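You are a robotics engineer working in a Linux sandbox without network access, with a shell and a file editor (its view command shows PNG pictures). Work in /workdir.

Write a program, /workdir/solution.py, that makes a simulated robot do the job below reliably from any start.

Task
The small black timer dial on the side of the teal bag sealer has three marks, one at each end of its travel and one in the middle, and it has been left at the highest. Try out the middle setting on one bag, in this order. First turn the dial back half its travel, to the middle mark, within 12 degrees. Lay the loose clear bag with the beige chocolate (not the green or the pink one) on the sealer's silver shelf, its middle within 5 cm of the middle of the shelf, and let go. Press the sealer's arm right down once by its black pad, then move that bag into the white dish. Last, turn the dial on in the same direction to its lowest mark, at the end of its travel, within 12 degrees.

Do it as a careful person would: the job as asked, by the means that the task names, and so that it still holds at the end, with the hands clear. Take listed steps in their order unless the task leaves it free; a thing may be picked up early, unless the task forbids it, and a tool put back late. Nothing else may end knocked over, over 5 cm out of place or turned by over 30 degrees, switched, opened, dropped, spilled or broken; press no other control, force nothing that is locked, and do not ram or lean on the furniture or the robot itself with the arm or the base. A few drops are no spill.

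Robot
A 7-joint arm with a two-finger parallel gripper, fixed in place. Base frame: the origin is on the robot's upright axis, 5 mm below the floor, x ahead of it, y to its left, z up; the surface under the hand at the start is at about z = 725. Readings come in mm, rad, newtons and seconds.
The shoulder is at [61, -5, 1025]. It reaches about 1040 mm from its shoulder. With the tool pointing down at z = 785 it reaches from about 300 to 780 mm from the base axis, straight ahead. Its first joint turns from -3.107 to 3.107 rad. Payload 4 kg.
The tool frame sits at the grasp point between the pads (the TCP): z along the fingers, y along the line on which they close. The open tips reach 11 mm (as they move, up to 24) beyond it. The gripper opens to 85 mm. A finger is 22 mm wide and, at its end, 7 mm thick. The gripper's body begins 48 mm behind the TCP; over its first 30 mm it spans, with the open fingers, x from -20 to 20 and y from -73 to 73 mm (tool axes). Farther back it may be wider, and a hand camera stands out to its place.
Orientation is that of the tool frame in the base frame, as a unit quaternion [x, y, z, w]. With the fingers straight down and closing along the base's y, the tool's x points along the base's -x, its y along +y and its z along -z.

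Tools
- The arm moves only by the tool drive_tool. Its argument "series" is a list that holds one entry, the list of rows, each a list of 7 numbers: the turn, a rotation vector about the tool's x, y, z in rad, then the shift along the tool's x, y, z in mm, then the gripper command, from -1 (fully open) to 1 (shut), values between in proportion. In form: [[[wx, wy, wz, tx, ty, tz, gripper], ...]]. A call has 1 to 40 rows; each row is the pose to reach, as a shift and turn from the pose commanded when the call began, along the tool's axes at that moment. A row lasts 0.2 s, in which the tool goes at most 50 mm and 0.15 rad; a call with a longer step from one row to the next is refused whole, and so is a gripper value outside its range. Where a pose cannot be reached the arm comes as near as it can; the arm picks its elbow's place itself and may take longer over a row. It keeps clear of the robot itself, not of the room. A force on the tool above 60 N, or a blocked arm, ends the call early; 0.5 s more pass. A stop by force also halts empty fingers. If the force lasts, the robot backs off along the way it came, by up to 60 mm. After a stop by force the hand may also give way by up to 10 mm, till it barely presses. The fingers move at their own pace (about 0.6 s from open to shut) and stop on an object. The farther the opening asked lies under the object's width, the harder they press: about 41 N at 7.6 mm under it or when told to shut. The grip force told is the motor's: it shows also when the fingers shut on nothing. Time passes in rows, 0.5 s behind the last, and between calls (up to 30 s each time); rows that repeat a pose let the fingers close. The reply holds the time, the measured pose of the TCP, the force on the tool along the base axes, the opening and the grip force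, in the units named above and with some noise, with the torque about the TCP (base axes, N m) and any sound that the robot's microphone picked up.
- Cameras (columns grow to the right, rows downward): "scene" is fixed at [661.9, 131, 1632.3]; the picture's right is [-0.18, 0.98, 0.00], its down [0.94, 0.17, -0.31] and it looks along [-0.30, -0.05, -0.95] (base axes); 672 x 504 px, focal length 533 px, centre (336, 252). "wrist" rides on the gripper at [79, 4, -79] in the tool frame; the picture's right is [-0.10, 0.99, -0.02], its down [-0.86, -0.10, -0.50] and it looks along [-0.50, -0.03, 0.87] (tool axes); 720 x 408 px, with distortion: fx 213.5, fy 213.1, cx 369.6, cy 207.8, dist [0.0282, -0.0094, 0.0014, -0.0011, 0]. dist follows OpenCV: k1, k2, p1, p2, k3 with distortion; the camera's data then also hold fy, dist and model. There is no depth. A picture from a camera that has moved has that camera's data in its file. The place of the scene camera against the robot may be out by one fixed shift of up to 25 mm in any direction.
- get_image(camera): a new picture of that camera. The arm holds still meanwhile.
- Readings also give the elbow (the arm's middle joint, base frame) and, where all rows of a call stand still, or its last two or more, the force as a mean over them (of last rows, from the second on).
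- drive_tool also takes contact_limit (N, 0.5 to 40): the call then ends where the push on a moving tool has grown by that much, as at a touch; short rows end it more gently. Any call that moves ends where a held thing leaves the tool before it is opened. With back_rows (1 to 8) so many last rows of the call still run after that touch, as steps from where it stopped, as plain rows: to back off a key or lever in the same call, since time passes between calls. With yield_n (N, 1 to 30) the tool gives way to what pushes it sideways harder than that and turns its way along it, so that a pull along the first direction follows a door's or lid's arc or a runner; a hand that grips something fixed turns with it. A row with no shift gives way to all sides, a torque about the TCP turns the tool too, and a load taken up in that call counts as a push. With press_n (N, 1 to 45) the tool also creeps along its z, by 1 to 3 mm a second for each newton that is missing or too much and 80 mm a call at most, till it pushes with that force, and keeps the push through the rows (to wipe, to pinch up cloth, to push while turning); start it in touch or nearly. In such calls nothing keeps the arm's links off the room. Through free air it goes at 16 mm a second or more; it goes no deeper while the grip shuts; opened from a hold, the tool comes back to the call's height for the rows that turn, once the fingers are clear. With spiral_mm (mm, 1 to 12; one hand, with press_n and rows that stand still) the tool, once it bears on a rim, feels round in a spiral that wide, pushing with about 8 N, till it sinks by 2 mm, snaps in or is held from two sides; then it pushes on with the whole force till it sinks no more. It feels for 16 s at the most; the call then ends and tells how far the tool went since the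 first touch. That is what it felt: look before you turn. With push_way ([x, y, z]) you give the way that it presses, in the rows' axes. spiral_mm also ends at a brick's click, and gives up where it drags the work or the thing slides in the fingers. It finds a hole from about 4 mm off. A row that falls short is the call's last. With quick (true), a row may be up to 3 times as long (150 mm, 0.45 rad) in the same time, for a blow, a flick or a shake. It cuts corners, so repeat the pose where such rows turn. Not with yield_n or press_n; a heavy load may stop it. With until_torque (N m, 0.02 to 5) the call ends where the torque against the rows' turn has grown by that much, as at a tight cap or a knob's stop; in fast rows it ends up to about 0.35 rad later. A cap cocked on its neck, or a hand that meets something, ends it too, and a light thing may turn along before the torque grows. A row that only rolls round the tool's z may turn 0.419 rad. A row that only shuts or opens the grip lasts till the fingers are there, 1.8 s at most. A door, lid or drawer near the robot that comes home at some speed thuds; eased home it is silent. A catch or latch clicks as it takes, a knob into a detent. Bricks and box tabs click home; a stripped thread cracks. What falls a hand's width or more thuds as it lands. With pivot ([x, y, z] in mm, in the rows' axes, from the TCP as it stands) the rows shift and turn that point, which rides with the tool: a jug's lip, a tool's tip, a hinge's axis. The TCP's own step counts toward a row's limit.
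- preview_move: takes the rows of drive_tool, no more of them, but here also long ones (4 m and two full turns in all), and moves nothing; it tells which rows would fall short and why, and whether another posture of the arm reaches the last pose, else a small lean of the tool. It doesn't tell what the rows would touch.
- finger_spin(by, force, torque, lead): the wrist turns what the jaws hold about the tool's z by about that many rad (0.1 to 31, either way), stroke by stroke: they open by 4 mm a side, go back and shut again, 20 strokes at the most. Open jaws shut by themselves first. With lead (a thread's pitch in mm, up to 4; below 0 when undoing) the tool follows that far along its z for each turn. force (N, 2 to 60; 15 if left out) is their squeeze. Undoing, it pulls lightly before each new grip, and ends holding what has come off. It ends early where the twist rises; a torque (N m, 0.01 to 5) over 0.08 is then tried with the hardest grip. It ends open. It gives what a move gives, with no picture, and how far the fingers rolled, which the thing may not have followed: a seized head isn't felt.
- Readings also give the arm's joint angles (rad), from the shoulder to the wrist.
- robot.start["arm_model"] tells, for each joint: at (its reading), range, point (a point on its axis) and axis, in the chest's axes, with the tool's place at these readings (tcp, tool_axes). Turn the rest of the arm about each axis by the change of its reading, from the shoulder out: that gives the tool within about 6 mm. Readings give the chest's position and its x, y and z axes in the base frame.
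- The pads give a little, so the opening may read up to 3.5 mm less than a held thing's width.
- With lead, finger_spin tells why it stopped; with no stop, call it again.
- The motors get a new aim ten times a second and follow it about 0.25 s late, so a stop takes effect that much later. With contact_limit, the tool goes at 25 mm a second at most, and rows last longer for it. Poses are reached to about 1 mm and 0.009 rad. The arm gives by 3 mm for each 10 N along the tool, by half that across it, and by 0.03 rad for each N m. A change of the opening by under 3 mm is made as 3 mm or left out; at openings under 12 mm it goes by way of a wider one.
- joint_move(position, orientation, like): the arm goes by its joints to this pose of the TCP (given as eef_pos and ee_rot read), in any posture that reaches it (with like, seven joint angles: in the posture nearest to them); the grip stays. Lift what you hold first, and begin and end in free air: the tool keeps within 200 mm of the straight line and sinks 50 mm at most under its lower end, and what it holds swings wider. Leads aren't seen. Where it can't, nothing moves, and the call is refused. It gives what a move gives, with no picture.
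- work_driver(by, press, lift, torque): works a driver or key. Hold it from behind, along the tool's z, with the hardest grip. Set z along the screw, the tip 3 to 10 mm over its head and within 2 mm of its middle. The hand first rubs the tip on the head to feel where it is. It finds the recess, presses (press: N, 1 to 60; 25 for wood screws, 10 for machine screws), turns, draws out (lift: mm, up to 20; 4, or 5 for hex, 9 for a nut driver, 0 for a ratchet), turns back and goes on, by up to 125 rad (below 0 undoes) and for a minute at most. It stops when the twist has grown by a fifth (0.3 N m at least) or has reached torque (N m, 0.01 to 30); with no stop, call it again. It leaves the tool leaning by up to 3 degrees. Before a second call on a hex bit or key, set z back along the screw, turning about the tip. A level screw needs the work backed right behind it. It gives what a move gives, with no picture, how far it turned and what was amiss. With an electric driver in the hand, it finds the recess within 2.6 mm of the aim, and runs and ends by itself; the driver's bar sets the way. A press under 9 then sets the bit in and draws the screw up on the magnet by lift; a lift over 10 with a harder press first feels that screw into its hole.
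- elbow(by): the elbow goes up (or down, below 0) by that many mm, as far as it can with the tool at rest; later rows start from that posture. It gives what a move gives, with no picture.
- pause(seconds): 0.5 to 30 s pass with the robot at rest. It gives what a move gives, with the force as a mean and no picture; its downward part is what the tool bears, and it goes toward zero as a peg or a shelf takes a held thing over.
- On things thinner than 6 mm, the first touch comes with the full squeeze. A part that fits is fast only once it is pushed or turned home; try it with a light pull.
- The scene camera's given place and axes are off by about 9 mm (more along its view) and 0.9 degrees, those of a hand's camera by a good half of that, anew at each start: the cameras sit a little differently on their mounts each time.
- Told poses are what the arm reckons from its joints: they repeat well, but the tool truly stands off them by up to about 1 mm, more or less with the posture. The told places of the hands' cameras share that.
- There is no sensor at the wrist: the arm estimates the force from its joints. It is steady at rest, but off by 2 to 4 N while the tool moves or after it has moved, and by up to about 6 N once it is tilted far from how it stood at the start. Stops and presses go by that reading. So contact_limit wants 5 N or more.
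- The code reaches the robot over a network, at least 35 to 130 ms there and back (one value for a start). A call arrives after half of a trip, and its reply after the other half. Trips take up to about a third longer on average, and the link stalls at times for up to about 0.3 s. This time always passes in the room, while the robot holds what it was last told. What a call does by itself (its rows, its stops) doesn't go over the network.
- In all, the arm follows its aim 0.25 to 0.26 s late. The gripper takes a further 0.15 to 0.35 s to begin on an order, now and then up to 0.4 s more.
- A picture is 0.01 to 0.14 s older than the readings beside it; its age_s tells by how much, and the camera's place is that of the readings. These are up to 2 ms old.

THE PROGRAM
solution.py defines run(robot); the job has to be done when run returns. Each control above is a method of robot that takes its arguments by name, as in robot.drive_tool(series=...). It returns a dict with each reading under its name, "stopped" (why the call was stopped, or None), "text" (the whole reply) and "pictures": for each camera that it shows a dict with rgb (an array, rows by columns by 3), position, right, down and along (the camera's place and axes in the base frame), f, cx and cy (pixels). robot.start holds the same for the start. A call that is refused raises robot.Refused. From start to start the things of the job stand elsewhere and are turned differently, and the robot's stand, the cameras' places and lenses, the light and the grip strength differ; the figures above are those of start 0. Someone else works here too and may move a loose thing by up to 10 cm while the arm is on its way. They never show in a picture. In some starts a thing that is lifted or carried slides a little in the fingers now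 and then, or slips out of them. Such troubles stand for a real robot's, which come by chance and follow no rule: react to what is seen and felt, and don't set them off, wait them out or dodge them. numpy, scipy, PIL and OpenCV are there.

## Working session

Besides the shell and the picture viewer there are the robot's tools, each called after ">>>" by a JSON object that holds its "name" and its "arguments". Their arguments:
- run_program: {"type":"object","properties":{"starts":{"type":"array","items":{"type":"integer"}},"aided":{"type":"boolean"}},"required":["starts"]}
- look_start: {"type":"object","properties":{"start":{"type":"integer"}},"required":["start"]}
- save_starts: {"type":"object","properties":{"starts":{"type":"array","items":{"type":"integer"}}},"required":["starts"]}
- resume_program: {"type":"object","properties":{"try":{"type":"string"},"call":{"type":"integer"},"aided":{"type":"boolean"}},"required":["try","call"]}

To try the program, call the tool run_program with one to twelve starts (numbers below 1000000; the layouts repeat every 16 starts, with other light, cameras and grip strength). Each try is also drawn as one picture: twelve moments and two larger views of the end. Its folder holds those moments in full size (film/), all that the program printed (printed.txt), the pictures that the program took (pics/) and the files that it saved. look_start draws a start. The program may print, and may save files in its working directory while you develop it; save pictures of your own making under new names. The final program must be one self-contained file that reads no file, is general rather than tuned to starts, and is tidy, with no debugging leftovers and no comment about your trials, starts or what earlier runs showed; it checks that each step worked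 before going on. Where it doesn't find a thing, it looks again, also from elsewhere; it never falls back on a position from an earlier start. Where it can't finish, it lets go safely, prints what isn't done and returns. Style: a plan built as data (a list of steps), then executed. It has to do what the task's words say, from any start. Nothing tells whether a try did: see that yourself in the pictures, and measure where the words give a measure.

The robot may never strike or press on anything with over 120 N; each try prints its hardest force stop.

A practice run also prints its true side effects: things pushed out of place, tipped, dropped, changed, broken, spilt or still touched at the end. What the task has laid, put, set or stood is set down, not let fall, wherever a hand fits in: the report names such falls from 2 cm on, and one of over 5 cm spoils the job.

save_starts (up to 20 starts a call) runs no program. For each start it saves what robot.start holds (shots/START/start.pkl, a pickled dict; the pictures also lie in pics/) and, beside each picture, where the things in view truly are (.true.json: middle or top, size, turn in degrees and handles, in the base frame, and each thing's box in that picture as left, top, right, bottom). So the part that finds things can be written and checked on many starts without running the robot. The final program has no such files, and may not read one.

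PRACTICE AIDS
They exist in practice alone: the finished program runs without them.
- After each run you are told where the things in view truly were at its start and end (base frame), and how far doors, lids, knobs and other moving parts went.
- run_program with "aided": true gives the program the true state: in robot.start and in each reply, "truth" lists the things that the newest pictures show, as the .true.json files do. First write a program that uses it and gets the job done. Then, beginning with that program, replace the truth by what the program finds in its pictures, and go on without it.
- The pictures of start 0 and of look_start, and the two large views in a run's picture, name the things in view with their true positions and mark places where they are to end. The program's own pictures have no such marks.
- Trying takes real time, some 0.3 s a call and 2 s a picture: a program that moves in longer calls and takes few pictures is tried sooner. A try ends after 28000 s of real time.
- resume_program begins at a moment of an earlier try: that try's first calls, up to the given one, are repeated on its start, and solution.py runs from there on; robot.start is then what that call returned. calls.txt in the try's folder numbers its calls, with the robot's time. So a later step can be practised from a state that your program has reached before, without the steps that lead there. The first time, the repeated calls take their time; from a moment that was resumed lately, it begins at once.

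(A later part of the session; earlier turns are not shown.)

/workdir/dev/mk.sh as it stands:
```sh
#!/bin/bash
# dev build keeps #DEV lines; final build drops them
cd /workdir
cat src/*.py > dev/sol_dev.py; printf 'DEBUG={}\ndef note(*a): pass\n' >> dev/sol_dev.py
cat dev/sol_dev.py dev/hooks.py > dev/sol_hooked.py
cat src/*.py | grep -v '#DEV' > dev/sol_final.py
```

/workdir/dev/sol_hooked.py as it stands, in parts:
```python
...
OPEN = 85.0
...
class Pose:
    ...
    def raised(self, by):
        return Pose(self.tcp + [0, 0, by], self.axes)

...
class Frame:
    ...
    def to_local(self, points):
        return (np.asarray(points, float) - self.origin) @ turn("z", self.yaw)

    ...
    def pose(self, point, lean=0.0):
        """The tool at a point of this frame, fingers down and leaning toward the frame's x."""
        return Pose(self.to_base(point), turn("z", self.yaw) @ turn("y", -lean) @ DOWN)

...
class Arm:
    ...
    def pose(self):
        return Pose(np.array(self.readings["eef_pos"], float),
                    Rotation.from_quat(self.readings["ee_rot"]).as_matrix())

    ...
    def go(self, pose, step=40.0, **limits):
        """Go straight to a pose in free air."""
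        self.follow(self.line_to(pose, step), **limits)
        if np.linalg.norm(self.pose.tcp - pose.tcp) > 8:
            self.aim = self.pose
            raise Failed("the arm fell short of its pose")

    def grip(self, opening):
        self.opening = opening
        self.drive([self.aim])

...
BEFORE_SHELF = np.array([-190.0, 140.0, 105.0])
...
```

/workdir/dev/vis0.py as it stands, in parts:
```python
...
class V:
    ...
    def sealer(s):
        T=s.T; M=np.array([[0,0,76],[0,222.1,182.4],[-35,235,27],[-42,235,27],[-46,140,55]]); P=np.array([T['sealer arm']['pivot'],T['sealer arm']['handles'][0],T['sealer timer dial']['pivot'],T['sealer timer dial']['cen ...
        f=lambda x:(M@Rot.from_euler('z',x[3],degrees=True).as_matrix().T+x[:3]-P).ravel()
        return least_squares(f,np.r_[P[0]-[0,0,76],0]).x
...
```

```bash
cd /workdir && grep -n "" runs/009_start5/log.txt | sed 's/  */ /g; s/, / /g' | cut -c1-190 | awk '/fetch_bag/{f=1} f' | head -75
```

```text
50:fetch_bag joint t 56.0 [352.3 380.2 866.3] F [0.7 -0.4 1.7] w 32.1 0.1 q [ 0.9 0.6 0. 1.7 -0. 0.9 -1. ] bag [353.0 381.0 730.0] 172.0 0 timer dial 0.2 arm -20.0
51:PIC 09_see_bag_wrist.pkl bag [353.0 381.0 730.0] 172.0 0 timer dial 0.2 arm -20.0
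52: the bag 0.96 (374.0 378.0 726.3 172.0) off [-2. -0.3] 0
53:pick_up drive t 57.5 [352.3 380.3 866.1] F [0.6 -0.3 2.0] w 60.1 0.0 q [ 0.9 0.6 0. 1.7 -0. 0.9 -1. ] bag [353.0 381.0 730.0] 172.0 0 timer dial 0.2 arm -20.0
54:pick_up drive t 58.9 [373.7 378.9 784.9] F [1.3 1.2 4.4] w 60.1 0.0 q [ 0.9 0.8 0. 1.7 -0. 0.7 -1. ] bag [378.0 394.0 730.0] 172.0 0 timer dial 0.2 arm -20.0
55:pick_up drive t 60.8 [374.1 379.0 756.9] F [-0.5 -1.4 1.9] w 60.1 0.0 q [ 0.9 0.8 0. 1.7 -0. 0.6 -1. ] bag [421.0 418.0 730.0] 172.0 0 timer dial 0.2 arm -20.0
56:PIC 10_see_bag_wrist.pkl bag [421.0 418.0 730.0] 172.0 0 timer dial 0.2 arm -20.0
57: the bag -0.17 (389.0 393.0 726.3 -175.0) off [-12.8 -16.9] 13
58:back_off pause t 62.2 [374.1 378.9 757.0] F [-0.5 -1.6 1.7] w 60.1 0.2 q [ 0.9 0.8 0. 1.7 -0. 0.6 -1. ] bag [421.0 418.0 730.0] 172.0 0 timer dial 0.2 arm -20.0
59:back_off drive t 63.3 [374.1 378.9 757.0] F [-0.5 -1.6 1.5] w 70.0 0.0 q [ 0.9 0.8 0. 1.7 -0. 0.6 -1. ] bag [421.0 418.0 730.0] 172.0 0 timer dial 0.2 arm -20.0
60:back_off drive t 65.3 [374.1 378.5 817.5] F [-0.7 -0.8 1.8] w 70.0 0.1 q [ 0.9 0.7 0. 1.7 -0. 0.8 -1. ] bag [421.0 418.0 730.0] 172.0 0 timer dial 0.2 arm -20.0
61:back_off drive t 67.3 [333.7 378.2 987.2] F [0.5 -1.4 0.8] w 70.0 0.2 q [ 1. 0.4 0. 1.5 -0. 1.2 -1.1] bag [421.0 418.0 730.0] 172.0 0 timer dial 0.2 arm -20.0
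62:back_off drive t 68.6 [333.8 378.3 986.4] F [-0.5 -0.3 1.1] w 85.3 0.0 q [ 1. 0.4 0. 1.5 -0. 1.2 -1.1] bag [421.0 418.0 730.0] 172.0 0 timer dial 0.2 arm -20.0
63:survey joint t 80.3 [400.1 150.3 1060.9] F [-0.1 1.2 2.3] w 85.3 0.0 q [ 0.3 0.3 -0.1 1.5 -0.1 1.6 2.7] bag [421.0 418.0 730.0] 172.0 0 timer dial 0.2 arm -20.0
64:PIC 11_survey_wrist.pkl bag [421.0 418.0 730.0] 172.0 0 timer dial 0.2 arm -20.0
65:survey joint t 82.5 [349.9 340.7 1041.7] F [0.5 -0.7 1.8] w 85.3 0.0 q [ 0.8 0.5 -0. 1.3 -0.1 1.6 2.7] bag [421.0 418.0 730.0] 172.0 0 timer dial 0.2 arm -20.0
66:PIC 12_survey_wrist.pkl bag [421.0 418.0 730.0] 172.0 0 timer dial 0.2 arm -20.0
67:survey joint t 84.9 [480.1 300.0 1020.9] F [-0.3 0.9 1.2] w 85.3 0.1 q [ 0.5 0.6 0. 1.1 -0.2 1.6 2.2] bag [421.0 418.0 730.0] 172.0 0 timer dial 0.2 arm -20.0
68:PIC 13_survey_wrist.pkl bag [421.0 418.0 730.0] 172.0 0 timer dial 0.2 arm -20.0
69: fit 0.73 n 285 (725.5 46.8 718.3 3.4)
70: the dish 0.95 (374.5 186.5 726.3 -83.0) off [-55.5 -73.5] -83
71: the chocolate 0.08 (590.3 175.4 773.3 -86.6) off [-41.3 -3.5] -90
72: the chocolate 0.05 (330.5 265.5 730.3 -172.0) off [-83.8 -34. ] -89
73: the bag 0.92 (440.0 414.0 726.3 171.0) off [ 10. 154.] 171
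74: outline 0.27
75: outline 0.06
76:fetch_bag joint t 96.3 [420.4 417.3 866.3] F [-0.7 0.9 1.7] w 85.3 0.0 q [ 0.9 0.7 0. 1.4 -0. 1. -1. ] bag [421.0 418.0 730.0] 172.0 0 timer dial 0.2 arm -20.0
77:PIC 14_see_bag_wrist.pkl bag [421.0 418.0 730.0] 172.0 0 timer dial 0.2 arm -20.0
78: the bag 0.98 (441.0 415.0 726.3 172.0) off [-0.8 -1.1] 1
79:pick_up drive t 97.8 [420.4 417.3 866.5] F [-0.9 0.9 1.6] w 60.1 0.0 q [ 0.9 0.7 0. 1.4 -0. 1. -1. ] bag [421.0 418.0 730.0] 172.0 0 timer dial 0.2 arm -20.0
80:pick_up drive t 99.3 [440.7 414.5 785.1] F [-0.6 0.1 4.1] w 60.1 0.0 q [ 0.8 0.9 0. 1.4 -0. 0.9 -1. ] bag [421.0 418.0 730.0] 172.0 0 timer dial 0.2 arm -20.0
81:pick_up drive t 101.1 [440.9 414.3 757.3] F [-0.8 1.7 3.2] w 60.1 0.1 q [ 0.8 0.9 0. 1.4 -0. 0.8 -1. ] bag [421.0 418.0 730.0] 172.0 0 timer dial 0.2 arm -20.0
82:PIC 15_see_bag_wrist.pkl bag [421.0 418.0 730.0] 172.0 0 timer dial 0.2 arm -20.0
83: the bag 0.85 (441.0 415.0 726.3 172.0) off [0. 0.] 0
84:pick_up drive t 104.3 [441.4 414.3 744.5] F [1.2 -1.2 1.6] w 60.1 0.1 q [ 0.8 0.9 0. 1.4 -0. 0.8 -1. ] stopped in row 11: the force on the tool changed b bag [421.0 418.0 730.0] 172.0 0 t
85: touch -0.6
86:pick_up drive t 105.1 [441.3 414.6 745.7] F [1.2 0.0 1.6] w 60.1 0.2 q [ 0.8 0.9 0. 1.4 -0. 0.8 -1. ] bag [421.0 418.0 730.0] 172.0 0 timer dial 0.2 arm -20.0
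87:pick_up drive t 107.0 [441.9 414.9 748.2] F [2.1 -0.7 4.3] w 39.6 24.0 q [ 0.8 0.9 0. 1.4 -0. 0.8 -1. ] bag [421.0 418.0 730.0] 172.0 0 timer dial 0.2 arm -20.0
88:pick_up drive t 108.2 [440.9 414.2 758.3] F [0.7 -1.4 2.1] w 39.6 24.4 q [ 0.8 0.9 0. 1.4 -0. 0.8 -1. ] bag [421.0 417.0 740.0] 172.0 0 timer dial 0.2 arm -20.0
89:fetch_bag drive t 109.6 [440.5 414.9 831.3] F [-0.6 0.7 2.2] w 39.6 24.0 q [ 0.8 0.8 0. 1.4 -0. 1. -1. ] bag [420.0 418.0 813.0] 172.0 0 timer dial 0.2 arm -20.0
90:lay_on_shelf joint t 121.3 [527.6 175.1 823.5] F [-1.2 0.5 1.5] w 39.6 24.5 q [ 0.3 0.7 -0.1 1.6 0. 0.8 2.8] bag [548.0 176.0 805.0] 3.0 0 timer dial 0.2 arm -20.0
91:lay_on_shelf drive t 126.0 [627.1 181.5 823.0] F [-0.6 0.2 2.2] w 39.6 23.6 q [ 0.3 0.9 -0. 1.2 0. 1. 2.9] bag [647.0 183.0 804.0] 4.0 0 timer dial 0.2 arm -20.0
92:lay_on_shelf drive t 127.2 [642.0 182.4 822.9] F [-0.8 0.0 1.9] w 39.6 24.7 q [ 0.3 0.9 -0. 1.1 0. 1.1 2.9] bag [663.0 184.0 804.0] 4.0 0 timer dial 0.2 arm -20.0
93:PIC 16_lay_on_shelf_wrist.pkl bag [662.0 184.0 804.0] 4.0 0 timer dial 0.2 arm -20.0
94: fit 0.35 n 78 (719.8 48.6 718.3 3.2)
95:back_off pause t 128.5 [642.0 182.5 823.1] F [-0.9 -1.1 2.5] w 39.2 24.5 q [ 0.3 0.9 -0. 1.1 0. 1.1 2.9] bag [663.0 184.0 805.0] 4.0 0 timer dial 0.2 arm -20.0
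96:back_off drive t 130.5 [641.9 182.8 883.6] F [-0.3 1.6 -0.4] w 39.2 23.4 q [ 0.3 0.9 -0.1 1.1 0.1 1.2 2.9] bag [660.0 184.0 856.0] 0.0 31 timer dial 0.2 arm -20.0
97:back_off drive t 132.2 [601.3 182.6 986.8] F [-1.6 0.6 3.1] w 39.2 22.3 q [ 0.3 0.7 -0.1 1.1 0. 1.4 2.9] bag [617.0 184.0 957.0] -4.0 43 timer dial 0.2 arm -20.0
98:survey joint t 134.0 [399.6 149.7 1061.1] F [-0.6 0.3 2.4] w 39.2 21.4 q [ 0.3 0.3 -0.1 1.5 -0.1 1.6 2.7] bag [409.0 150.0 1028.0] -15.0 54 timer dial 0.2 arm -20.0
99:PIC 17_survey_wrist.pkl bag [409.0 150.0 1028.0] -15.0 54 timer dial 0.2 arm -20.0
100:survey joint t 136.2 [349.7 340.0 1041.1] F [-1.1 0.0 1.8] w 39.2 21.7 q [ 0.8 0.5 -0. 1.3 -0.1 1.6 2.7] bag [358.0 344.0 1008.0] 10.0 54 timer dial 0.2 arm -20.0
101:PIC 18_survey_wrist.pkl bag [359.0 344.0 1008.0] 10.0 54 timer dial 0.2 arm -20.0
102:survey joint t 138.6 [480.1 299.9 1021.4] F [-1.1 0.1 1.6] w 39.2 21.5 q [ 0.5 0.6 0. 1.1 -0.2 1.5 2.2] bag [489.0 297.0 989.0] -35.0 54 timer dial 0.2 arm -20.0
103:PIC 19_survey_wrist.pkl bag [489.0 297.0 988.0] -35.0 54 timer dial 0.2 arm -20.0
104: fit 0.80 n 74 (725.5 45.1 718.3 3.7)
105: the dish 0.95 (374.5 186.5 726.3 -83.0) off [-55.5 -73.5] -83
106:lay_on_shelf joint t 142.1 [528.2 176.7 827.5] F [-0.5 0.1 2.8] w 32.8 0.1 q [ 0.3 0.7 -0.1 1.6 0. 0.8 2.8] the held thing left the tool; the commanded pose i bag [539.0 187.0 761.0] -14
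107:back_off pause t 143.2 [528.0 176.7 827.6] F [-0.3 0.0 2.8] w 32.8 0.0 q [ 0.3 0.7 -0.1 1.6 0. 0.8 2.8] bag [539.0 187.0 761.0] -13.0 31 timer dial 0.2 arm -20.0
108:back_off drive t 144.4 [528.0 176.7 827.6] F [-0.5 -0.2 2.7] w 42.8 0.0 q [ 0.3 0.7 -0.1 1.6 0. 0.8 2.8] bag [539.0 187.0 761.0] -13.0 31 timer dial 0.2 arm -20.0
109:back_off drive t 146.5 [528.1 176.4 888.6] F [-0.4 0.3 0.8] w 42.8 0.0 q [ 0.3 0.6 -0.1 1.5 0. 1. 2.8] bag [539.0 187.0 761.0] -13.0 31 timer dial 0.2 arm -20.0
110:back_off drive t 148.1 [488.4 176.8 986.5] F [0.7 0.3 4.2] w 42.8 0.1 q [ 0.3 0.4 -0.1 1.5 0. 1.2 2.8] bag [539.0 187.0 761.0] -13.0 31 timer dial 0.2 arm -20.0
111:back_off drive t 150.2 [488.4 175.9 985.9] F [0.4 -0.3 4.2] w 85.3 0.0 q [ 0.3 0.4 -0.1 1.5 0. 1.2 2.8] bag [539.0 187.0 761.0] -13.0 31 timer dial 0.2 arm -20.0
112:survey joint t 152.1 [399.8 149.3 1061.7] F [0.2 0.3 2.0] w 85.3 0.0 q [ 0.3 0.3 -0. 1.5 -0.1 1.6 2.7] bag [539.0 187.0 761.0] -13.0 31 timer dial 0.2 arm -20.0
113:PIC 20_survey_wrist.pkl bag [539.0 187.0 761.0] -13.0 31 timer dial 0.2 arm -20.0
114:survey joint t 154.3 [350.0 340.2 1041.5] F [0.2 0.2 3.3] w 85.3 0.0 q [ 0.8 0.5 0. 1.3 -0.1 1.6 2.7] bag [539.0 187.0 761.0] -13.0 31 timer dial 0.2 arm -20.0
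115:PIC 21_survey_wrist.pkl bag [539.0 187.0 761.0] -13.0 31 timer dial 0.2 arm -20.0
116:survey joint t 156.7 [480.5 299.6 1020.9] F [-1.2 0.0 1.6] w 85.3 0.1 q [ 0.5 0.6 0. 1.1 -0.2 1.6 2.2] bag [539.0 187.0 761.0] -13.0 31 timer dial 0.2 arm -20.0
117:PIC 22_survey_wrist.pkl bag [539.0 187.0 761.0] -13.0 31 timer dial 0.2 arm -20.0
118: fit 0.76 n 287 (725.8 47.1 718.3 3.6)
119: the dish 0.95 (374.5 186.5 726.3 -83.0) off [-55.5 -73.5] -83
120: the chocolate 0.19 (575.1 164.3 773.3 -26.4) off [-57. -13.4] -30
121: the chocolate 0.06 (330.5 264.5 730.3 -172.0) off [-82.8 -34.2] -89
122: the bag 0.81 (527.0 186.0 726.3 -23.0) off [ 97. -74.] -23
123: outline 0.20
124: outline 0.09
```

View /workdir/runs/009_start5/film.png

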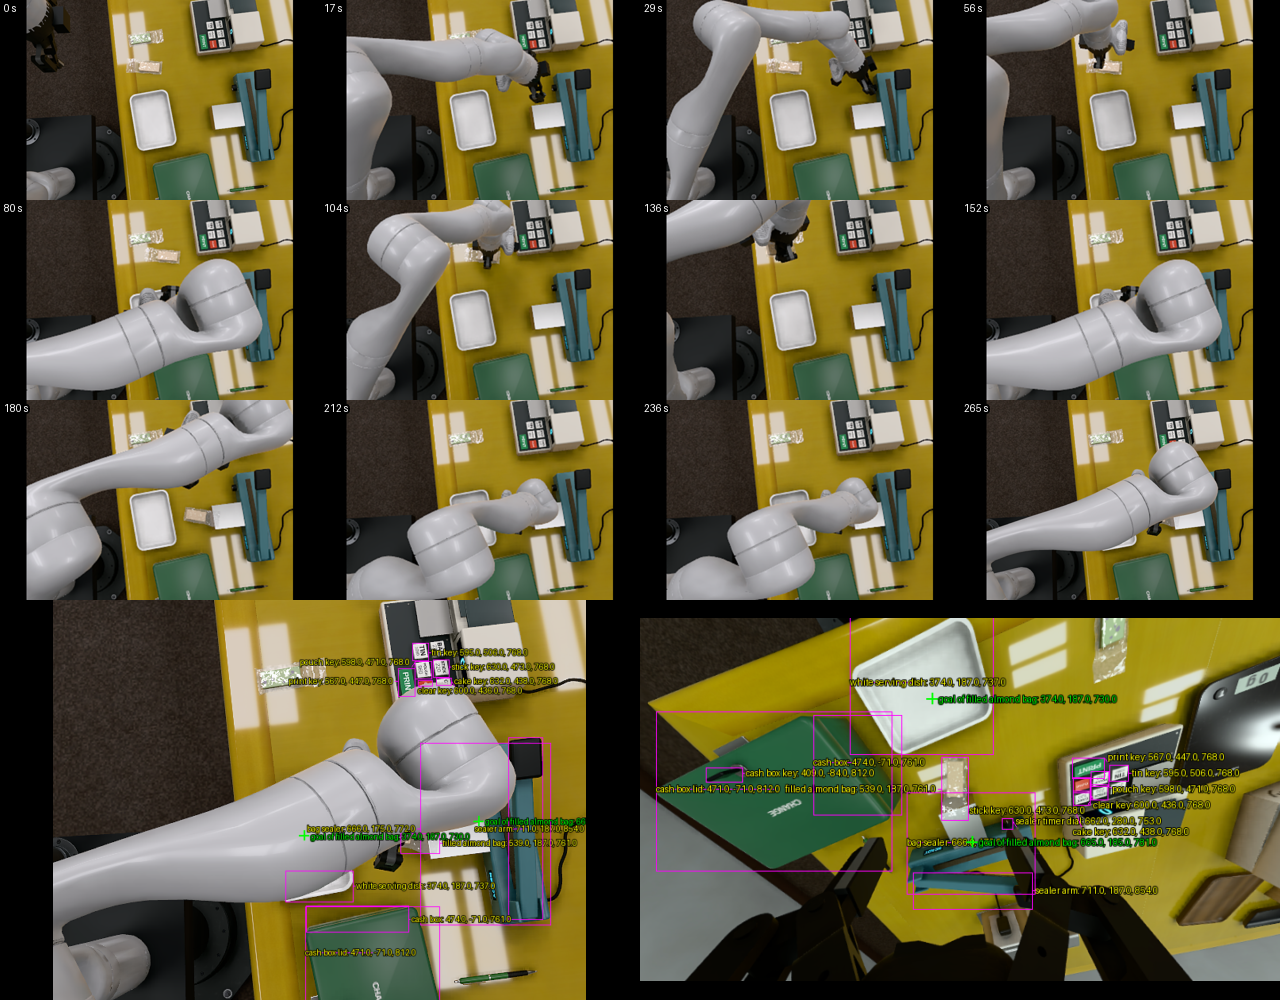

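```bash
cd /workdir && cat > dev/sub.py <<'EOF'
def sub(f,a,b):
    import glob
    f=glob.glob(f'/workdir/src/*{f}*.py')[0]
    s=open(f).read(); assert a in s,(f,a); open(f,'w').write(s.replace(a,b))
EOF
cd dev && python3 - <<'EOF'
from sub import sub
sub('sealer','''    return best


def fit_sealer''','''    return replace(best, z=table_z)


def fit_sealer''')
sub('job','''        if self.arm.opening and not self.carrying:
            self.arm.grip(min(self.arm.width + 10, OPEN))
''','''        if self.carrying:
            forward, aside, up = self.sealer.to_local(self.arm.aim.tcp) - BEFORE_SHELF
            if forward > 0 and abs(aside) < 100 and up < 20:
                self.arm.go(self.arm.aim.raised(-up), 10)
                self.arm.go(self.sealer.pose(BEFORE_SHELF), 20)
        elif self.arm.opening:
            self.arm.grip(min(self.arm.width + 10, OPEN))
''')
EOF
cd ..; dev/mk.sh; cp dev/sol_hooked.py solution.py; sed 's/  */ /g; s/, / /g' runs/009_start4/log.txt | grep -E "^ |PIC" | cut -c1-80 | awk '/^PIC/{printf "\n%s", $2; next}{printf " |%s",$0}'
```

```text
00_survey_wrist.pkl
01_survey_wrist.pkl
02_survey_wrist.pkl | the dish 0.84 (460.0 102.5 725.0 3.0) off [ 30. -157.5] 3 | fit 0.87 n 251 (694.4 -66.6 712.8 -6.9)
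03_calibrate_wrist.pkl
04_calibrate_wrist.pkl | fit 0.88 n 497 (695.2 -65.2 711.6 -6.7) | the dish 0.94 (463.0 95.0 711.6 2.0) off [ 33. -165.] 2 | the chocolate 0.13 (599.1 64.8 766.6 -9.7) off [-24.6 -22. ] -3 | the chocolate 0.13 (529.0 149.0 715.6 4.0) off [67.8 51.7] 2 | the bag 0.94 (320.0 294.0 711.6 60.0) off [-110. 34.] 60 | outline 0.18 | outline 0.04
05_turn_dial_wrist.pkl | fit 0.93 n 122 (695.3 -65.3 711.6 -6.7)
06_turn_dial_wrist.pkl | fit 0.82 n 84 (695.9 -65.3 711.6 -6.7) | dial 52 score 94
07_turn_dial_wrist.pkl | fit 0.81 n 83 (696.1 -65.8 711.6 -6.7) | dial 24 score 91
08_turn_dial_wrist.pkl | fit 0.81 n 84 (696.2 -65.6 711.6 -6.7) | dial 1 score 94
09_see_bag_wrist.pkl | the bag 0.88 (320.0 293.0 711.6 60.0) off [-0.9 -0.5] 0
10_see_bag_wrist.pkl | the bag 0.77 (320.0 293.0 711.6 60.0) off [0. 0.] 0 | touch -0.3
11_lay_on_shelf_wrist.pkl | fit 0.73 n 74 (696.2 -65.6 711.6 -6.7) | the chocolate 0.54 (636.7 80.2 794.9 -7.9) off [-0.8 -2.1] -1 | touch 0.5
12_see_bag_wrist.pkl | the chocolate 0.87 (638.1 84.6 766.6 -6.7) off [0.8 2.1] 0
13_press_arm_wrist.pkl | fit 0.87 n 122 (694.5 -65.6 711.6 -6.7) | the chocolate 0.85 (637.1 84.6 766.6 -6.7) off [-1. -0.1] 0 | pressed 1.6
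14_see_bag_wrist.pkl | the chocolate 0.87 (638.1 84.6 766.6 -7.7) off [1. 0.1] -1
15_see_bag_wrist.pkl | the chocolate 0.87 (638.1 84.6 766.6 -6.7) off [0. 0.] 1 | touch -0.1
16_put_in_dish_wrist.pkl | the dish 0.59 (463.0 95.0 711.6 2.0) off [0. 0.] 0
17_put_in_dish_wrist.pkl | the dish 0.48 (463.0 95.0 711.6 2.0) off [0. 0.] 0 | the chocolate 0.56 (442.5 92.4 748.6 2.3) off [-1.1 -2. ] 0 | touch 0.6
18_see_bag_wrist.pkl | the chocolate 0.85 (444.5 96.3 715.6 2.0) off [1.1 2. ] 0
19_put_in_dish_wrist.pkl | the dish 0.80 (463.0 95.0 711.6 2.0) off [0. 0.] 0
20_turn_dial_wrist.pkl | fit 0.94 n 121 (695.6 -65.4 711.6 -6.7)
21_turn_dial_wrist.pkl | fit 0.82 n 84 (696.0 -65.5 711.6 -6.7) | dial -1 score 92
22_turn_dial_wrist.pkl | fit 0.84 n 85 (696.1 -65.5 711.6 -6.7) | dial -22 score 81
23_turn_dial_wrist.pkl | fit 0.80 n 84 (696.4 -65.5 711.6 -6.7) | dial -49 score 78
24_survey_wrist.pkl
25_survey_wrist.pkl
26_survey_wrist.pkl | fit 0.12 n 120 (838.9 -51.1 719.6 45.7)
27_survey_wrist.pkl
28_survey_wrist.pkl
29_survey_wrist.pkl | fit 0.69 n 115 (709.8 -70.9 703.6 -6.2) | the dish 0.85 (462.1 93.9 711.6 2.0) off [ 40.6 -288.9] -13 | the chocolate 0.11 (583.3 60.5 758.6 -43.2) off [-53.9 -22.9] -37 | the chocolate 0.74 (444.1 95.9 715.6 5.0) off [-17.9 2.6] 3
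```

>>> {"name": "run_program", "arguments": {"starts": [5,7,8,11,13,15,1,2], "aided": true}}

```text
start 5: the program ran to its end; ended at 214 s after 137 calls; force stops 0; side effects: none; picture: runs/010_start5/film.png
truly, at the start (base frame, mm): sealer timer dial middle [662.0, 280.0, 753.0], turned to 50.0 degrees (shut -50.0, open 50.0); filled almond bag middle [353.0, 381.0, 730.0], turned 82.0 degrees; sealer shelf top [665.0, 185.0, 781.0], turned -86.0 degrees; sealer arm middle [711.0, 187.0, 854.0], turned to -20.0 degrees (shut -20.0, open 0.0); white dish top [374.0, 187.0, 730.0], turned -173.0 degrees
truly, at the end (base frame, mm): sealer timer dial middle [663.0, 280.0, 753.0], turned to -47.8 degrees (shut -50.0, open 50.0); filled almond bag middle [376.0, 186.0, 734.0], turned -173.0 degrees; sealer shelf top [665.0, 185.0, 781.0], turned -86.0 degrees; sealer arm middle [711.0, 187.0, 854.0], turned to -20.0 degrees (shut -20.0, open 0.0); white dish top [374.0, 187.0, 730.0], turned -173.0 degrees; bag sealer middle [666.0, 175.0, 772.0], turned -86.0 degrees; cash box lid middle [471.0, -71.0, 812.0], turned to -0.0 degrees (shut 0.0, open 110.0); white serving dish middle [374.0, 187.0, 737.0], turned -173.0 degrees; cash box key middle [409.0, -84.0, 812.0], turned to 0.0 degrees (shut 90.0, open 0.0); cash box middle [474.0, -71.0, 761.0], turned -81.0 degrees; clear key middle [600.0, 436.0, 768.0], slid to -0.0 (shut 0.0, open 3.0); print key middle [567.0, 447.0, 768.0], slid to -0.0 (shut 0.0, open 3.0); cake key middle [632.0, 438.0, 768.0], slid to -0.0 (shut 0.0, open 3.0); pen middle [681.0, -62.0, 731.0], turned 4.0 degrees; pouch key middle [598.0, 471.0, 768.0], slid to -0.0 (shut 0.0, open 3.0); stick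 key middle [630.0, 473.0, 768.0], slid to -0.0 (shut 0.0, open 3.0)
truly, parts that move: sealer timer dial turns from -50 (shut) to 50 (open) degrees: 50 at the start, -47.8 to 50 on the way, -47.8 at the end; sealer arm turns from -20 (shut) to 0 (open) degrees: -20 at the start, -20 to -0.5 on the way, -20 at the end; cash box lid turns from 0 (shut) to 110 (open) degrees: -0 at the start, -0 to -0 on the way, -0 at the end; cash box key turns from 90 (shut) to 0 (open) degrees: 0 at the start, 0 to 0 on the way, 0 at the end; print key slides from 0 (shut) to 3 (open) mm: -0 at the start, -0 to -0 on the way, -0 at the end; clear key slides from 0 (shut) to 3 (open) mm: -0 at the start, -0 to -0 on the way, -0 at the end; pouch key slides from 0 (shut) to 3 (open) mm: -0 at the start, -0 to -0 on the way, -0 at the end; tin key slides from 0 (shut) to 3 (open) mm: -0 at the start, -0 to -0 on the way, -0 at the end
All steps are done.
t 214.2 cpu 6 Fmax 24

start 7: the program ran to its end; ended at 230 s after 158 calls; force stops 0; side effects: none; picture: runs/010_start7/film.png
truly, at the start (base frame, mm): sealer timer dial middle [669.0, 260.0, 744.0], turned to 50.0 degrees (shut -50.0, open 50.0); filled almond bag middle [309.0, 361.0, 722.0], turned -124.0 degrees; sealer shelf top [668.0, 165.0, 772.0], turned -88.0 degrees; sealer arm middle [714.0, 166.0, 846.0], turned to -20.0 degrees (shut -20.0, open 0.0); white dish top [439.0, 178.0, 721.0], turned -134.0 degrees; cash box lid middle [461.0, -92.0, 804.0], turned to -0.0 degrees (shut 0.0, open 110.0); cash box key middle [397.0, -88.0, 803.0], turned to 0.0 degrees (shut 90.0, open 0.0); white serving dish middle [439.0, 178.0, 728.0], turned -134.0 degrees; cash box middle [463.0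, -92.0, 752.0], turned -96.0 degrees
truly, at the end (base frame, mm): sealer timer dial middle [669.0, 260.0, 744.0], turned to -47.1 degrees (shut -50.0, open 50.0); filled almond bag middle [438.0, 175.0, 726.0], turned -134.0 degrees; sealer shelf top [668.0, 165.0, 772.0], turned -88.0 degrees; sealer arm middle [714.0, 166.0, 846.0], turned to -20.0 degrees (shut -20.0, open 0.0); white dish top [439.0, 178.0, 721.0], turned -134.0 degrees; filled matcha bag middle [380.0, 472.0, 722.0], turned -74.0 degrees; print key middle [579.0, 430.0, 760.0], slid to -0.0 (shut 0.0, open 3.0); clear key middle [611.0, 418.0, 760.0], slid to -0.0 (shut 0.0, open 3.0); pouch key middle [610.0, 453.0, 760.0], slid to -0.0 (shut 0.0, open 3.0); cake key middle [643.0, 420.0, 760.0], slid to -0.0 (shut 0.0, open 3.0); stick key middle [642.0, 455.0, 760.0], slid to -0.0 (shut 0.0, open 3.0); white serving dish middle [439.0, 178.0, 728.0], turned -134.0 degrees; till middle [663.0, 495.0, 761.0], turned -88.0 degrees; kitchen scale tare button middle [534.0, 694.0, 736.0], slid to -0.0 (shut 0.0, open 2.0); till paper cover middle [728.0, 553.0, 790.0], turned to -0.0 degrees (shut 0.0, open 105.0)
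truly, parts that move: sealer timer dial turns from -50 (shut) to 50 (open) degrees: 50 at the start, -47.1 to 50 on the way, -47.1 at the end; sealer arm turns from -20 (shut) to 0 (open) degrees: -20 at the start, -20 to -0.5 on the way, -20 at the end; cash box lid turns from 0 (shut) to 110 (open) degrees: -0 at the start, -0 to -0 on the way, -0 at the end; cash box key turns from 90 (shut) to 0 (open) degrees: 0 at the start, 0 to 0 on the way, 0 at the end; print key slides from 0 (shut) to 3 (open) mm: -0 at the start, -0 to -0 on the way, -0 at the end; clear key slides from 0 (shut) to 3 (open) mm: -0 at the start, -0 to -0 on the way, -0 at the end; pouch key slides from 0 (shut) to 3 (open) mm: -0 at the start, -0 to -0 on the way, -0 at the end; tin key slides from 0 (shut) to 3 (open) mm: -0 at the start, -0 to -0 on the way, -0 at the end
While trying to lay the bag on the shelf: the bag does not show where it was looked for
While trying to lay the bag on the shelf: the bag does not show where it was looked for
All steps are done.
t 229.9 cpu 10 Fmax 27

start 8: the program ran to its end; ended at 172 s after 125 calls; force stops 0; side effects: none; picture: runs/010_start8/film.png
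truly, at the start (base frame, mm): sealer timer dial middle [630.0, 323.0, 753.0], turned to 50.0 degrees (shut -50.0, open 50.0); filled almond bag middle [441.0, 368.0, 730.0], turned -66.0 degrees; sealer shelf top [636.0, 228.0, 781.0], turned -84.0 degrees; sealer arm middle [681.0, 232.0, 855.0], turned to -20.0 degrees (shut -20.0, open 0.0); white dish top [403.0, 201.0, 730.0], turned 68.0 degrees; print key middle [530.0, 487.0, 768.0], slid to -0.0 (shut 0.0, open 3.0); clear key middle [563.0, 477.0, 768.0], slid to -0.0 (shut 0.0, open 3.0); pouch key middle [560.0, 512.0, 768.0], slid to -0.0 (shut 0.0, open 3.0); white serving dish middle [403.0, 201.0, 737.0], turned 68.0 degrees; cake key middle [595.0, 481.0, 768.0], slid to -0.0 (shut 0.0, open 3.0); stick key middle [591.0, 515.0, 768.0], slid to -0.0 (shut 0.0, open 3.0); tin key middle [556.0, 547.0, 768.0], slid to -0.0 (shut 0.0, open 3.0); filled matcha bag middle [323.0, 521.0, 730.0], turned -80.0 degrees; bar key middle [588.0, 550.0, 768.0], slid to -0.0 (shut 0.0, open 3.0); till middle [609.0, 557.0, 770.0], turned -84.0 degrees; bag sealer middle [638.0, 218.0, 772.0], turned -84.0 degrees
truly, at the end (base frame, mm): sealer timer dial middle [631.0, 323.0, 753.0], turned to -46.5 degrees (shut -50.0, open 50.0); filled almond bag middle [405.0, 201.0, 734.0], turned -112.0 degrees; sealer shelf top [636.0, 228.0, 781.0], turned -84.0 degrees; sealer arm middle [682.0, 232.0, 855.0], turned to -20.0 degrees (shut -20.0, open 0.0); white dish top [403.0, 201.0, 730.0], turned 68.0 degrees; white serving dish middle [403.0, 201.0, 737.0], turned 68.0 degrees; print key middle [530.0, 487.0, 768.0], slid to -0.0 (shut 0.0, open 3.0); clear key middle [563.0, 477.0, 768.0], slid to -0.0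 (shut 0.0, open 3.0); cake key middle [595.0, 481.0, 768.0], slid to -0.0 (shut 0.0, open 3.0); pouch key middle [560.0, 512.0, 768.0], slid to -0.0 (shut 0.0, open 3.0); bag sealer middle [638.0, 219.0, 772.0], turned -84.0 degrees; stick key middle [591.0, 515.0, 768.0], slid to -0.0 (shut 0.0, open 3.0); tin key middle [556.0, 547.0, 768.0], slid to -0.0 (shut 0.0, open 3.0); bar key middle [588.0, 550.0, 768.0], slid to -0.0 (shut 0.0, open 3.0); till middle [609.0, 557.0, 770.0], turned -84.0 degrees; cash box lid middle [445.0, -41.0, 812.0], turned to -0.0 degrees (shut 0.0, open 110.0)
truly, parts that move: sealer timer dial turns from -50 (shut) to 50 (open) degrees: 50 at the start, -46.5 to 50 on the way, -46.5 at the end; sealer arm turns from -20 (shut) to 0 (open) degrees: -20 at the start, -20 to -0.5 on the way, -20 at the end; print key slides from 0 (shut) to 3 (open) mm: -0 at the start, -0 to -0 on the way, -0 at the end; clear key slides from 0 (shut) to 3 (open) mm: -0 at the start, -0 to -0 on the way, -0 at the end; pouch key slides from 0 (shut) to 3 (open) mm: -0 at the start, -0 to -0 on the way, -0 at the end; cake key slides from 0 (shut) to 3 (open) mm: -0 at the start, -0 to -0 on the way, -0 at the end; stick key slides from 0 (shut) to 3 (open) mm: -0 at the start, -0 to -0 on the way, -0 at the end; tin key slides from 0 (shut) to 3 (open) mm: -0 at the start, -0 to -0 on the way, -0 at the end
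All steps are done.
t 171.9 cpu 6 Fmax 26

start 11: the program ran to its end; ended at 246 s after 149 calls; force stops 0; side effects: none; picture: runs/010_start11/film.png
truly, at the start (base frame, mm): sealer timer dial middle [666.0, 277.0, 748.0], turned to 50.0 degrees (shut -50.0, open 50.0); filled almond bag middle [469.0, 328.0, 725.0], turned 22.0 degrees; sealer shelf top [671.0, 182.0, 776.0], turned -84.0 degrees; sealer arm middle [717.0, 187.0, 849.0], turned to -20.0 degrees (shut -20.0, open 0.0); white dish top [337.0, 197.0, 725.0], turned -1.0 degrees; cash box key middle [434.0, -43.0, 807.0], turned to 0.0 degrees (shut 90.0, open 0.0); cash box lid middle [497.0, -56.0, 807.0], turned to -0.0 degrees (shut 0.0, open 110.0); cash box middle [499.0, -57.0, 756.0], turned -104.0 degrees
truly, at the end (base frame, mm): sealer timer dial middle [666.0, 277.0, 748.0], turned to -47.6 degrees (shut -50.0, open 50.0); filled almond bag middle [333.0, 195.0, 729.0], turned 179.0 degrees; sealer shelf top [671.0, 183.0, 776.0], turned -84.0 degrees; sealer arm middle [717.0, 187.0, 849.0], turned to -20.0 degrees (shut -20.0, open 0.0); white dish top [336.0, 197.0, 725.0], turned -1.0 degrees; cash box lid middle [497.0, -56.0, 807.0], turned to -0.0 degrees (shut 0.0, open 110.0); cash box key middle [434.0, -43.0, 807.0], turned to 0.0 degrees (shut 90.0, open 0.0); cash box middle [499.0, -57.0, 756.0], turned -104.0 degrees; pen middle [733.0, -73.0, 726.0], turned -20.0 degrees; bag sealer middle [673.0, 173.0, 767.0], turned -84.0 degrees; white serving dish middle [336.0, 197.0, 732.0], turned -1.0 degrees
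truly, parts that move: sealer timer dial turns from -50 (shut) to 50 (open) degrees: 50 at the start, -47.6 to 50 on the way, -47.6 at the end; sealer arm turns from -20 (shut) to 0 (open) degrees: -20 at the start, -20 to -0.5 on the way, -20 at the end; cash box key turns from 90 (shut) to 0 (open) degrees: 0 at the start, 0 to 0 on the way, 0 at the end; cash box lid turns from 0 (shut) to 110 (open) degrees: -0 at the start, -0 to -0 on the way, -0 at the end; print key slides from 0 (shut) to 3 (open) mm: -0 at the start, -0 to -0 on the way, -0 at the end; clear key slides from 0 (shut) to 3 (open) mm: -0 at the start, -0 to -0 on the way, -0 at the end; pouch key slides from 0 (shut) to 3 (open) mm: -0 at the start, -0 to -0 on the way, -0 at the end; tin key slides from 0 (shut) to 3 (open) mm: -0 at the start, -0 to -0 on the way, -0 at the end
All steps are done.
t 246.1 cpu 7 Fmax 25

start 13: the program ran to its end; ended at 219 s after 150 calls; force stops 0; side effects: none; picture: runs/010_start13/film.png
truly, at the start (base frame, mm): sealer timer dial middle [683.0, 234.0, 745.0], turned to 50.0 degrees (shut -50.0, open 50.0); filled almond bag middle [368.0, 344.0, 722.0], turned 128.0 degrees; sealer shelf top [670.0, 140.0, 773.0], turned -95.0 degrees; sealer arm middle [716.0, 135.0, 846.0], turned to -20.0 degrees (shut -20.0, open 0.0); white dish top [391.0, 151.0, 722.0], turned -94.0 degrees; cash box lid middle [482.0, -75.0, 804.0], turned to -0.0 degrees (shut 0.0, open 110.0); cash box key middle [418.0, -78.0, 804.0], turned to 0.0 degrees (shut 90.0, open 0.0); white serving dish middle [391.0, 151.0, 729.0], turned -94.0 degrees; bag sealer middle [670.0, 130.0, 764.0], turned -95.0 degrees; cash box middle [484.0,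 -75.0, 753.0], turned -90.0 degrees; print key middle [614.0, 414.0, 760.0], slid to -0.0 (shut 0.0, open 3.0); clear key middle [645.0, 398.0, 760.0], slid to -0.0 (shut 0.0, open 3.0)
truly, at the end (base frame, mm): sealer timer dial middle [683.0, 234.0, 745.0], turned to -47.9 degrees (shut -50.0, open 50.0); filled almond bag middle [392.0, 152.0, 726.0], turned -94.0 degrees; sealer shelf top [670.0, 140.0, 773.0], turned -95.0 degrees; sealer arm middle [716.0, 135.0, 846.0], turned to -20.0 degrees (shut -20.0, open 0.0); white dish top [391.0, 151.0, 722.0], turned -94.0 degrees; cash box lid middle [482.0, -75.0, 804.0], turned to -0.0 degrees (shut 0.0, open 110.0); cash box key middle [418.0, -78.0, 804.0], turned to 0.0 degrees (shut 90.0, open 0.0); cash box middle [484.0, -75.0, 753.0], turned -90.0 degrees; pen middle [685.0, -94.0, 723.0], turned -53.0 degrees; bag sealer middle [670.0, 130.0, 764.0], turned -95.0 degrees; white serving dish middle [391.0, 151.0, 729.0], turned -94.0 degrees; bag sealer cord middle [875.0, 83.0, 724.0]
truly, parts that move: sealer timer dial turns from -50 (shut) to 50 (open) degrees: 50 at the start, -47.9 to 50 on the way, -47.9 at the end; sealer arm turns from -20 (shut) to 0 (open) degrees: -20 at the start, -20 to -0.5 on the way, -20 at the end; cash box lid turns from 0 (shut) to 110 (open) degrees: -0 at the start, -0 to -0 on the way, -0 at the end; cash box key turns from 90 (shut) to 0 (open) degrees: 0 at the start, 0 to 0 on the way, 0 at the end; print key slides from 0 (shut) to 3 (open) mm: -0 at the start, -0 to -0 on the way, -0 at the end; clear key slides from 0 (shut) to 3 (open) mm: -0 at the start, -0 to -0 on the way, -0 at the end; pouch key slides from 0 (shut) to 3 (open) mm: -0 at the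 start, -0 to -0 on the way, -0 at the end; tin key slides from 0 (shut) to 3 (open) mm: -0 at the start, -0 to -0 on the way, -0 at the end
All steps are done.
t 219.3 cpu 7 Fmax 28

start 15: the program ran to its end; ended at 234 s after 144 calls; force stops 0; side effects: none; picture: runs/010_start15/film.png
truly, at the start (base frame, mm): sealer timer dial middle [683.0, 163.0, 757.0], turned to 50.0 degrees (shut -50.0, open 50.0); filled almond bag middle [416.0, 311.0, 734.0], turned 89.0 degrees; sealer shelf top [672.0, 68.0, 785.0], turned -94.0 degrees; sealer arm middle [718.0, 65.0, 859.0], turned to -20.0 degrees (shut -20.0, open 0.0); white dish top [446.0, 112.0, 734.0], turned -177.0 degrees
truly, at the end (base frame, mm): sealer timer dial middle [683.0, 163.0, 757.0], turned to -47.8 degrees (shut -50.0, open 50.0); filled almond bag middle [444.0, 109.0, 738.0], turned -177.0 degrees; sealer shelf top [672.0, 68.0, 785.0], turned -94.0 degrees; sealer arm middle [718.0, 65.0, 859.0], turned to -20.0 degrees (shut -20.0, open 0.0); white dish top [446.0, 112.0, 734.0], turned -177.0 degrees; print key middle [611.0, 341.0, 772.0], slid to -0.0 (shut 0.0, open 3.0); clear key middle [642.0, 326.0, 772.0], slid to -0.0 (shut 0.0, open 3.0); pouch key middle [645.0, 361.0, 772.0], slid to -0.0 (shut 0.0, open 3.0); filled matcha bag middle [412.0, 393.0, 734.0], turned -92.0 degrees; tin key middle [647.0, 396.0, 772.0], slid to -0.0 (shut 0.0, open 3.0); cake key middle [674.0, 324.0, 772.0], slid to -0.0 (shut 0.0, open 3.0); stick key middle [677.0, 359.0, 772.0], slid to -0.0 (shut 0.0, open 3.0); bar key middle [679.0, 394.0, 772.0], slid to -0.0 (shut 0.0, open 3.0); white serving dish middle [446.0, 112.0, 741.0], turned -177.0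 degrees; till middle [701.0, 397.0, 774.0], turned -94.0 degrees; till paper cover middle [772.0, 447.0, 803.0], turned to -0.0 degrees (shut 0.0, open 105.0)
truly, parts that move: sealer timer dial turns from -50 (shut) to 50 (open) degrees: 50 at the start, -47.8 to 50 on the way, -47.8 at the end; sealer arm turns from -20 (shut) to 0 (open) degrees: -20 at the start, -20 to -0.5 on the way, -20 at the end; cash box key turns from 90 (shut) to 0 (open) degrees: 0 at the start, 0 to 0 on the way, 0 at the end; cash box lid turns from 0 (shut) to 110 (open) degrees: -0 at the start, -0 to -0 on the way, -0 at the end; print key slides from 0 (shut) to 3 (open) mm: -0 at the start, -0 to -0 on the way, -0 at the end; clear key slides from 0 (shut) to 3 (open) mm: -0 at the start, -0 to -0 on the way, -0 at the end; pouch key slides from 0 (shut) to 3 (open) mm: -0 at the start, -0 to -0 on the way, -0 at the end; cake key slides from 0 (shut) to 3 (open) mm: -0 at the start, -0 to -0 on the way, -0 at the end
While trying to lay the bag on the shelf: stopped in row 3: the held thing left the tool; the commanded pose is now the measured one
All steps are done.
t 234.0 cpu 7 Fmax 14

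start 1: the program ran to its end; ended at 211 s after 132 calls; force stops 0; side effects: none; picture: runs/010_start1/film.png
truly, at the start (base frame, mm): sealer timer dial middle [712.0, 162.0, 748.0], turned to 50.0 degrees (shut -50.0, open 50.0); filled almond bag middle [335.0, 249.0, 725.0], turned 177.0 degrees; sealer shelf top [703.0, 68.0, 776.0], turned -93.0 degrees; sealer arm middle [749.0, 65.0, 850.0], turned to -20.0 degrees (shut -20.0, open 0.0); white dish top [485.0, 114.0, 725.0], turned -161.0 degrees; cash box key middle [387.0, -138.0, 807.0], turned to 0.0 degrees (shut 90.0, open 0.0); cash box lid middle [447.0, -159.0, 807.0], turned to -0.0 degrees (shut 0.0, open 110.0); cash box middle [449.0, -160.0, 756.0], turned -112.0 degrees
truly, at the end (base frame, mm): sealer timer dial middle [712.0, 162.0, 748.0], turned to -48.6 degrees (shut -50.0, open 50.0); filled almond bag middle [486.0, 113.0, 729.0], turned -161.0 degrees; sealer shelf top [703.0, 68.0, 776.0], turned -93.0 degrees; sealer arm middle [749.0, 65.0, 850.0], turned to -20.0 degrees (shut -20.0, open 0.0); white dish top [485.0, 114.0, 725.0], turned -161.0 degrees; filled matcha bag middle [439.0, 401.0, 725.0], turned -75.0 degrees; print key middle [638.0, 340.0, 763.0], slid to -0.0 (shut 0.0, open 3.0); kitchen scale tare button middle [595.0, 567.0, 740.0], slid to -0.0 (shut 0.0, open 2.0); tin key middle [673.0, 395.0, 763.0], slid to -0.0 (shut 0.0, open 3.0); pouch key middle [671.0, 360.0, 763.0], slid to -0.0 (shut 0.0, open 3.0); clear key middle [669.0, 325.0, 763.0], slid to -0.0 (shut 0.0, open 3.0); bar key middle [705.0, 393.0, 763.0], slid to -0.0 (shut 0.0, open 3.0); stick key middle [703.0, 358.0, 763.0], slid to -0.0 (shut 0.0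, open 3.0); cake key middle [701.0, 323.0, 763.0], slid to -0.0 (shut 0.0, open 3.0); white serving dish middle [485.0, 114.0, 732.0], turned -161.0 degrees; till middle [727.0, 397.0, 765.0], turned -93.0 degrees
truly, parts that move: sealer timer dial turns from -50 (shut) to 50 (open) degrees: 50 at the start, -48.6 to 50 on the way, -48.6 at the end; sealer arm turns from -20 (shut) to 0 (open) degrees: -20 at the start, -20 to -0.5 on the way, -20 at the end; cash box key turns from 90 (shut) to 0 (open) degrees: 0 at the start, 0 to 0 on the way, 0 at the end; cash box lid turns from 0 (shut) to 110 (open) degrees: -0 at the start, -0 to -0 on the way, -0 at the end; print key slides from 0 (shut) to 3 (open) mm: -0 at the start, -0 to -0 on the way, -0 at the end; clear key slides from 0 (shut) to 3 (open) mm: -0 at the start, -0 to -0 on the way, -0 at the end; pouch key slides from 0 (shut) to 3 (open) mm: -0 at the start, -0 to -0 on the way, -0 at the end; tin key slides from 0 (shut) to 3 (open) mm: -0 at the start, -0 to -0 on the way, -0 at the end
All steps are done.
t 210.5 cpu 6 Fmax 24

start 2: the program ran to its end; ended at 222 s after 149 calls; force stops 0; side effects: none; picture: runs/010_start2/film.png
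truly, at the start (base frame, mm): sealer timer dial middle [670.0, 322.0, 738.0], turned to 50.0 degrees (shut -50.0, open 50.0); filled almond bag middle [485.0, 381.0, 716.0], turned 59.0 degrees; sealer shelf top [671.0, 227.0, 766.0], turned -86.0 degrees; sealer arm middle [717.0, 230.0, 840.0], turned to -20.0 degrees (shut -20.0, open 0.0); white dish top [436.0, 221.0, 715.0], turned -82.0 degrees; white serving dish middle [436.0, 221.0, 722.0], turned -82.0 degrees
truly, at the end (base frame, mm): sealer timer dial middle [670.0, 322.0, 738.0], turned to -47.8 degrees (shut -50.0, open 50.0); filled almond bag middle [436.0, 218.0, 720.0], turned -82.0 degrees; sealer shelf top [671.0, 227.0, 766.0], turned -86.0 degrees; sealer arm middle [717.0, 230.0, 840.0], turned to -20.0 degrees (shut -20.0, open 0.0); white dish top [436.0, 221.0, 715.0], turned -82.0 degrees; cash box lid middle [438.0, -42.0, 798.0], turned to -0.0 degrees (shut 0.0, open 110.0); cash box key middle [375.0, -43.0, 798.0], turned to 0.0 degrees (shut 90.0, open 0.0); pen middle [686.0, 13.0, 717.0], turned 22.0 degrees; bag sealer middle [673.0, 217.0, 757.0], turned -86.0 degrees; white serving dish middle [436.0, 221.0, 722.0], turned -82.0 degrees
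truly, parts that move: sealer timer dial turns from -50 (shut) to 50 (open) degrees: 50 at the start, -47.8 to 50 on the way, -47.8 at the end; sealer arm turns from -20 (shut) to 0 (open) degrees: -20 at the start, -20 to -0.5 on the way, -20 at the end; cash box key turns from 90 (shut) to 0 (open) degrees: 0 at the start, 0 to 0 on the way, 0 at the end; cash box lid turns from 0 (shut) to 110 (open) degrees: -0 at the start, -0 to -0 on the way, -0 at the end; print key slides from 0 (shut) to 3 (open) mm: -0 at the start, -0 to -0 on the way, -0 at the end; clear key slides from 0 (shut) to 3 (open) mm: -0 at the start, -0 to -0 on the way, -0 at the end; pouch key slides from 0 (shut) to 3 (open) mm: -0 at the start, -0 to -0 on the way, -0 at the end; cake key slides from 0 (shut) to 3 (open) mm: -0 at the start, -0 to -0 on the way, -0 at the end
All steps are done.
t 222.3 cpu 6 Fmax 24
```

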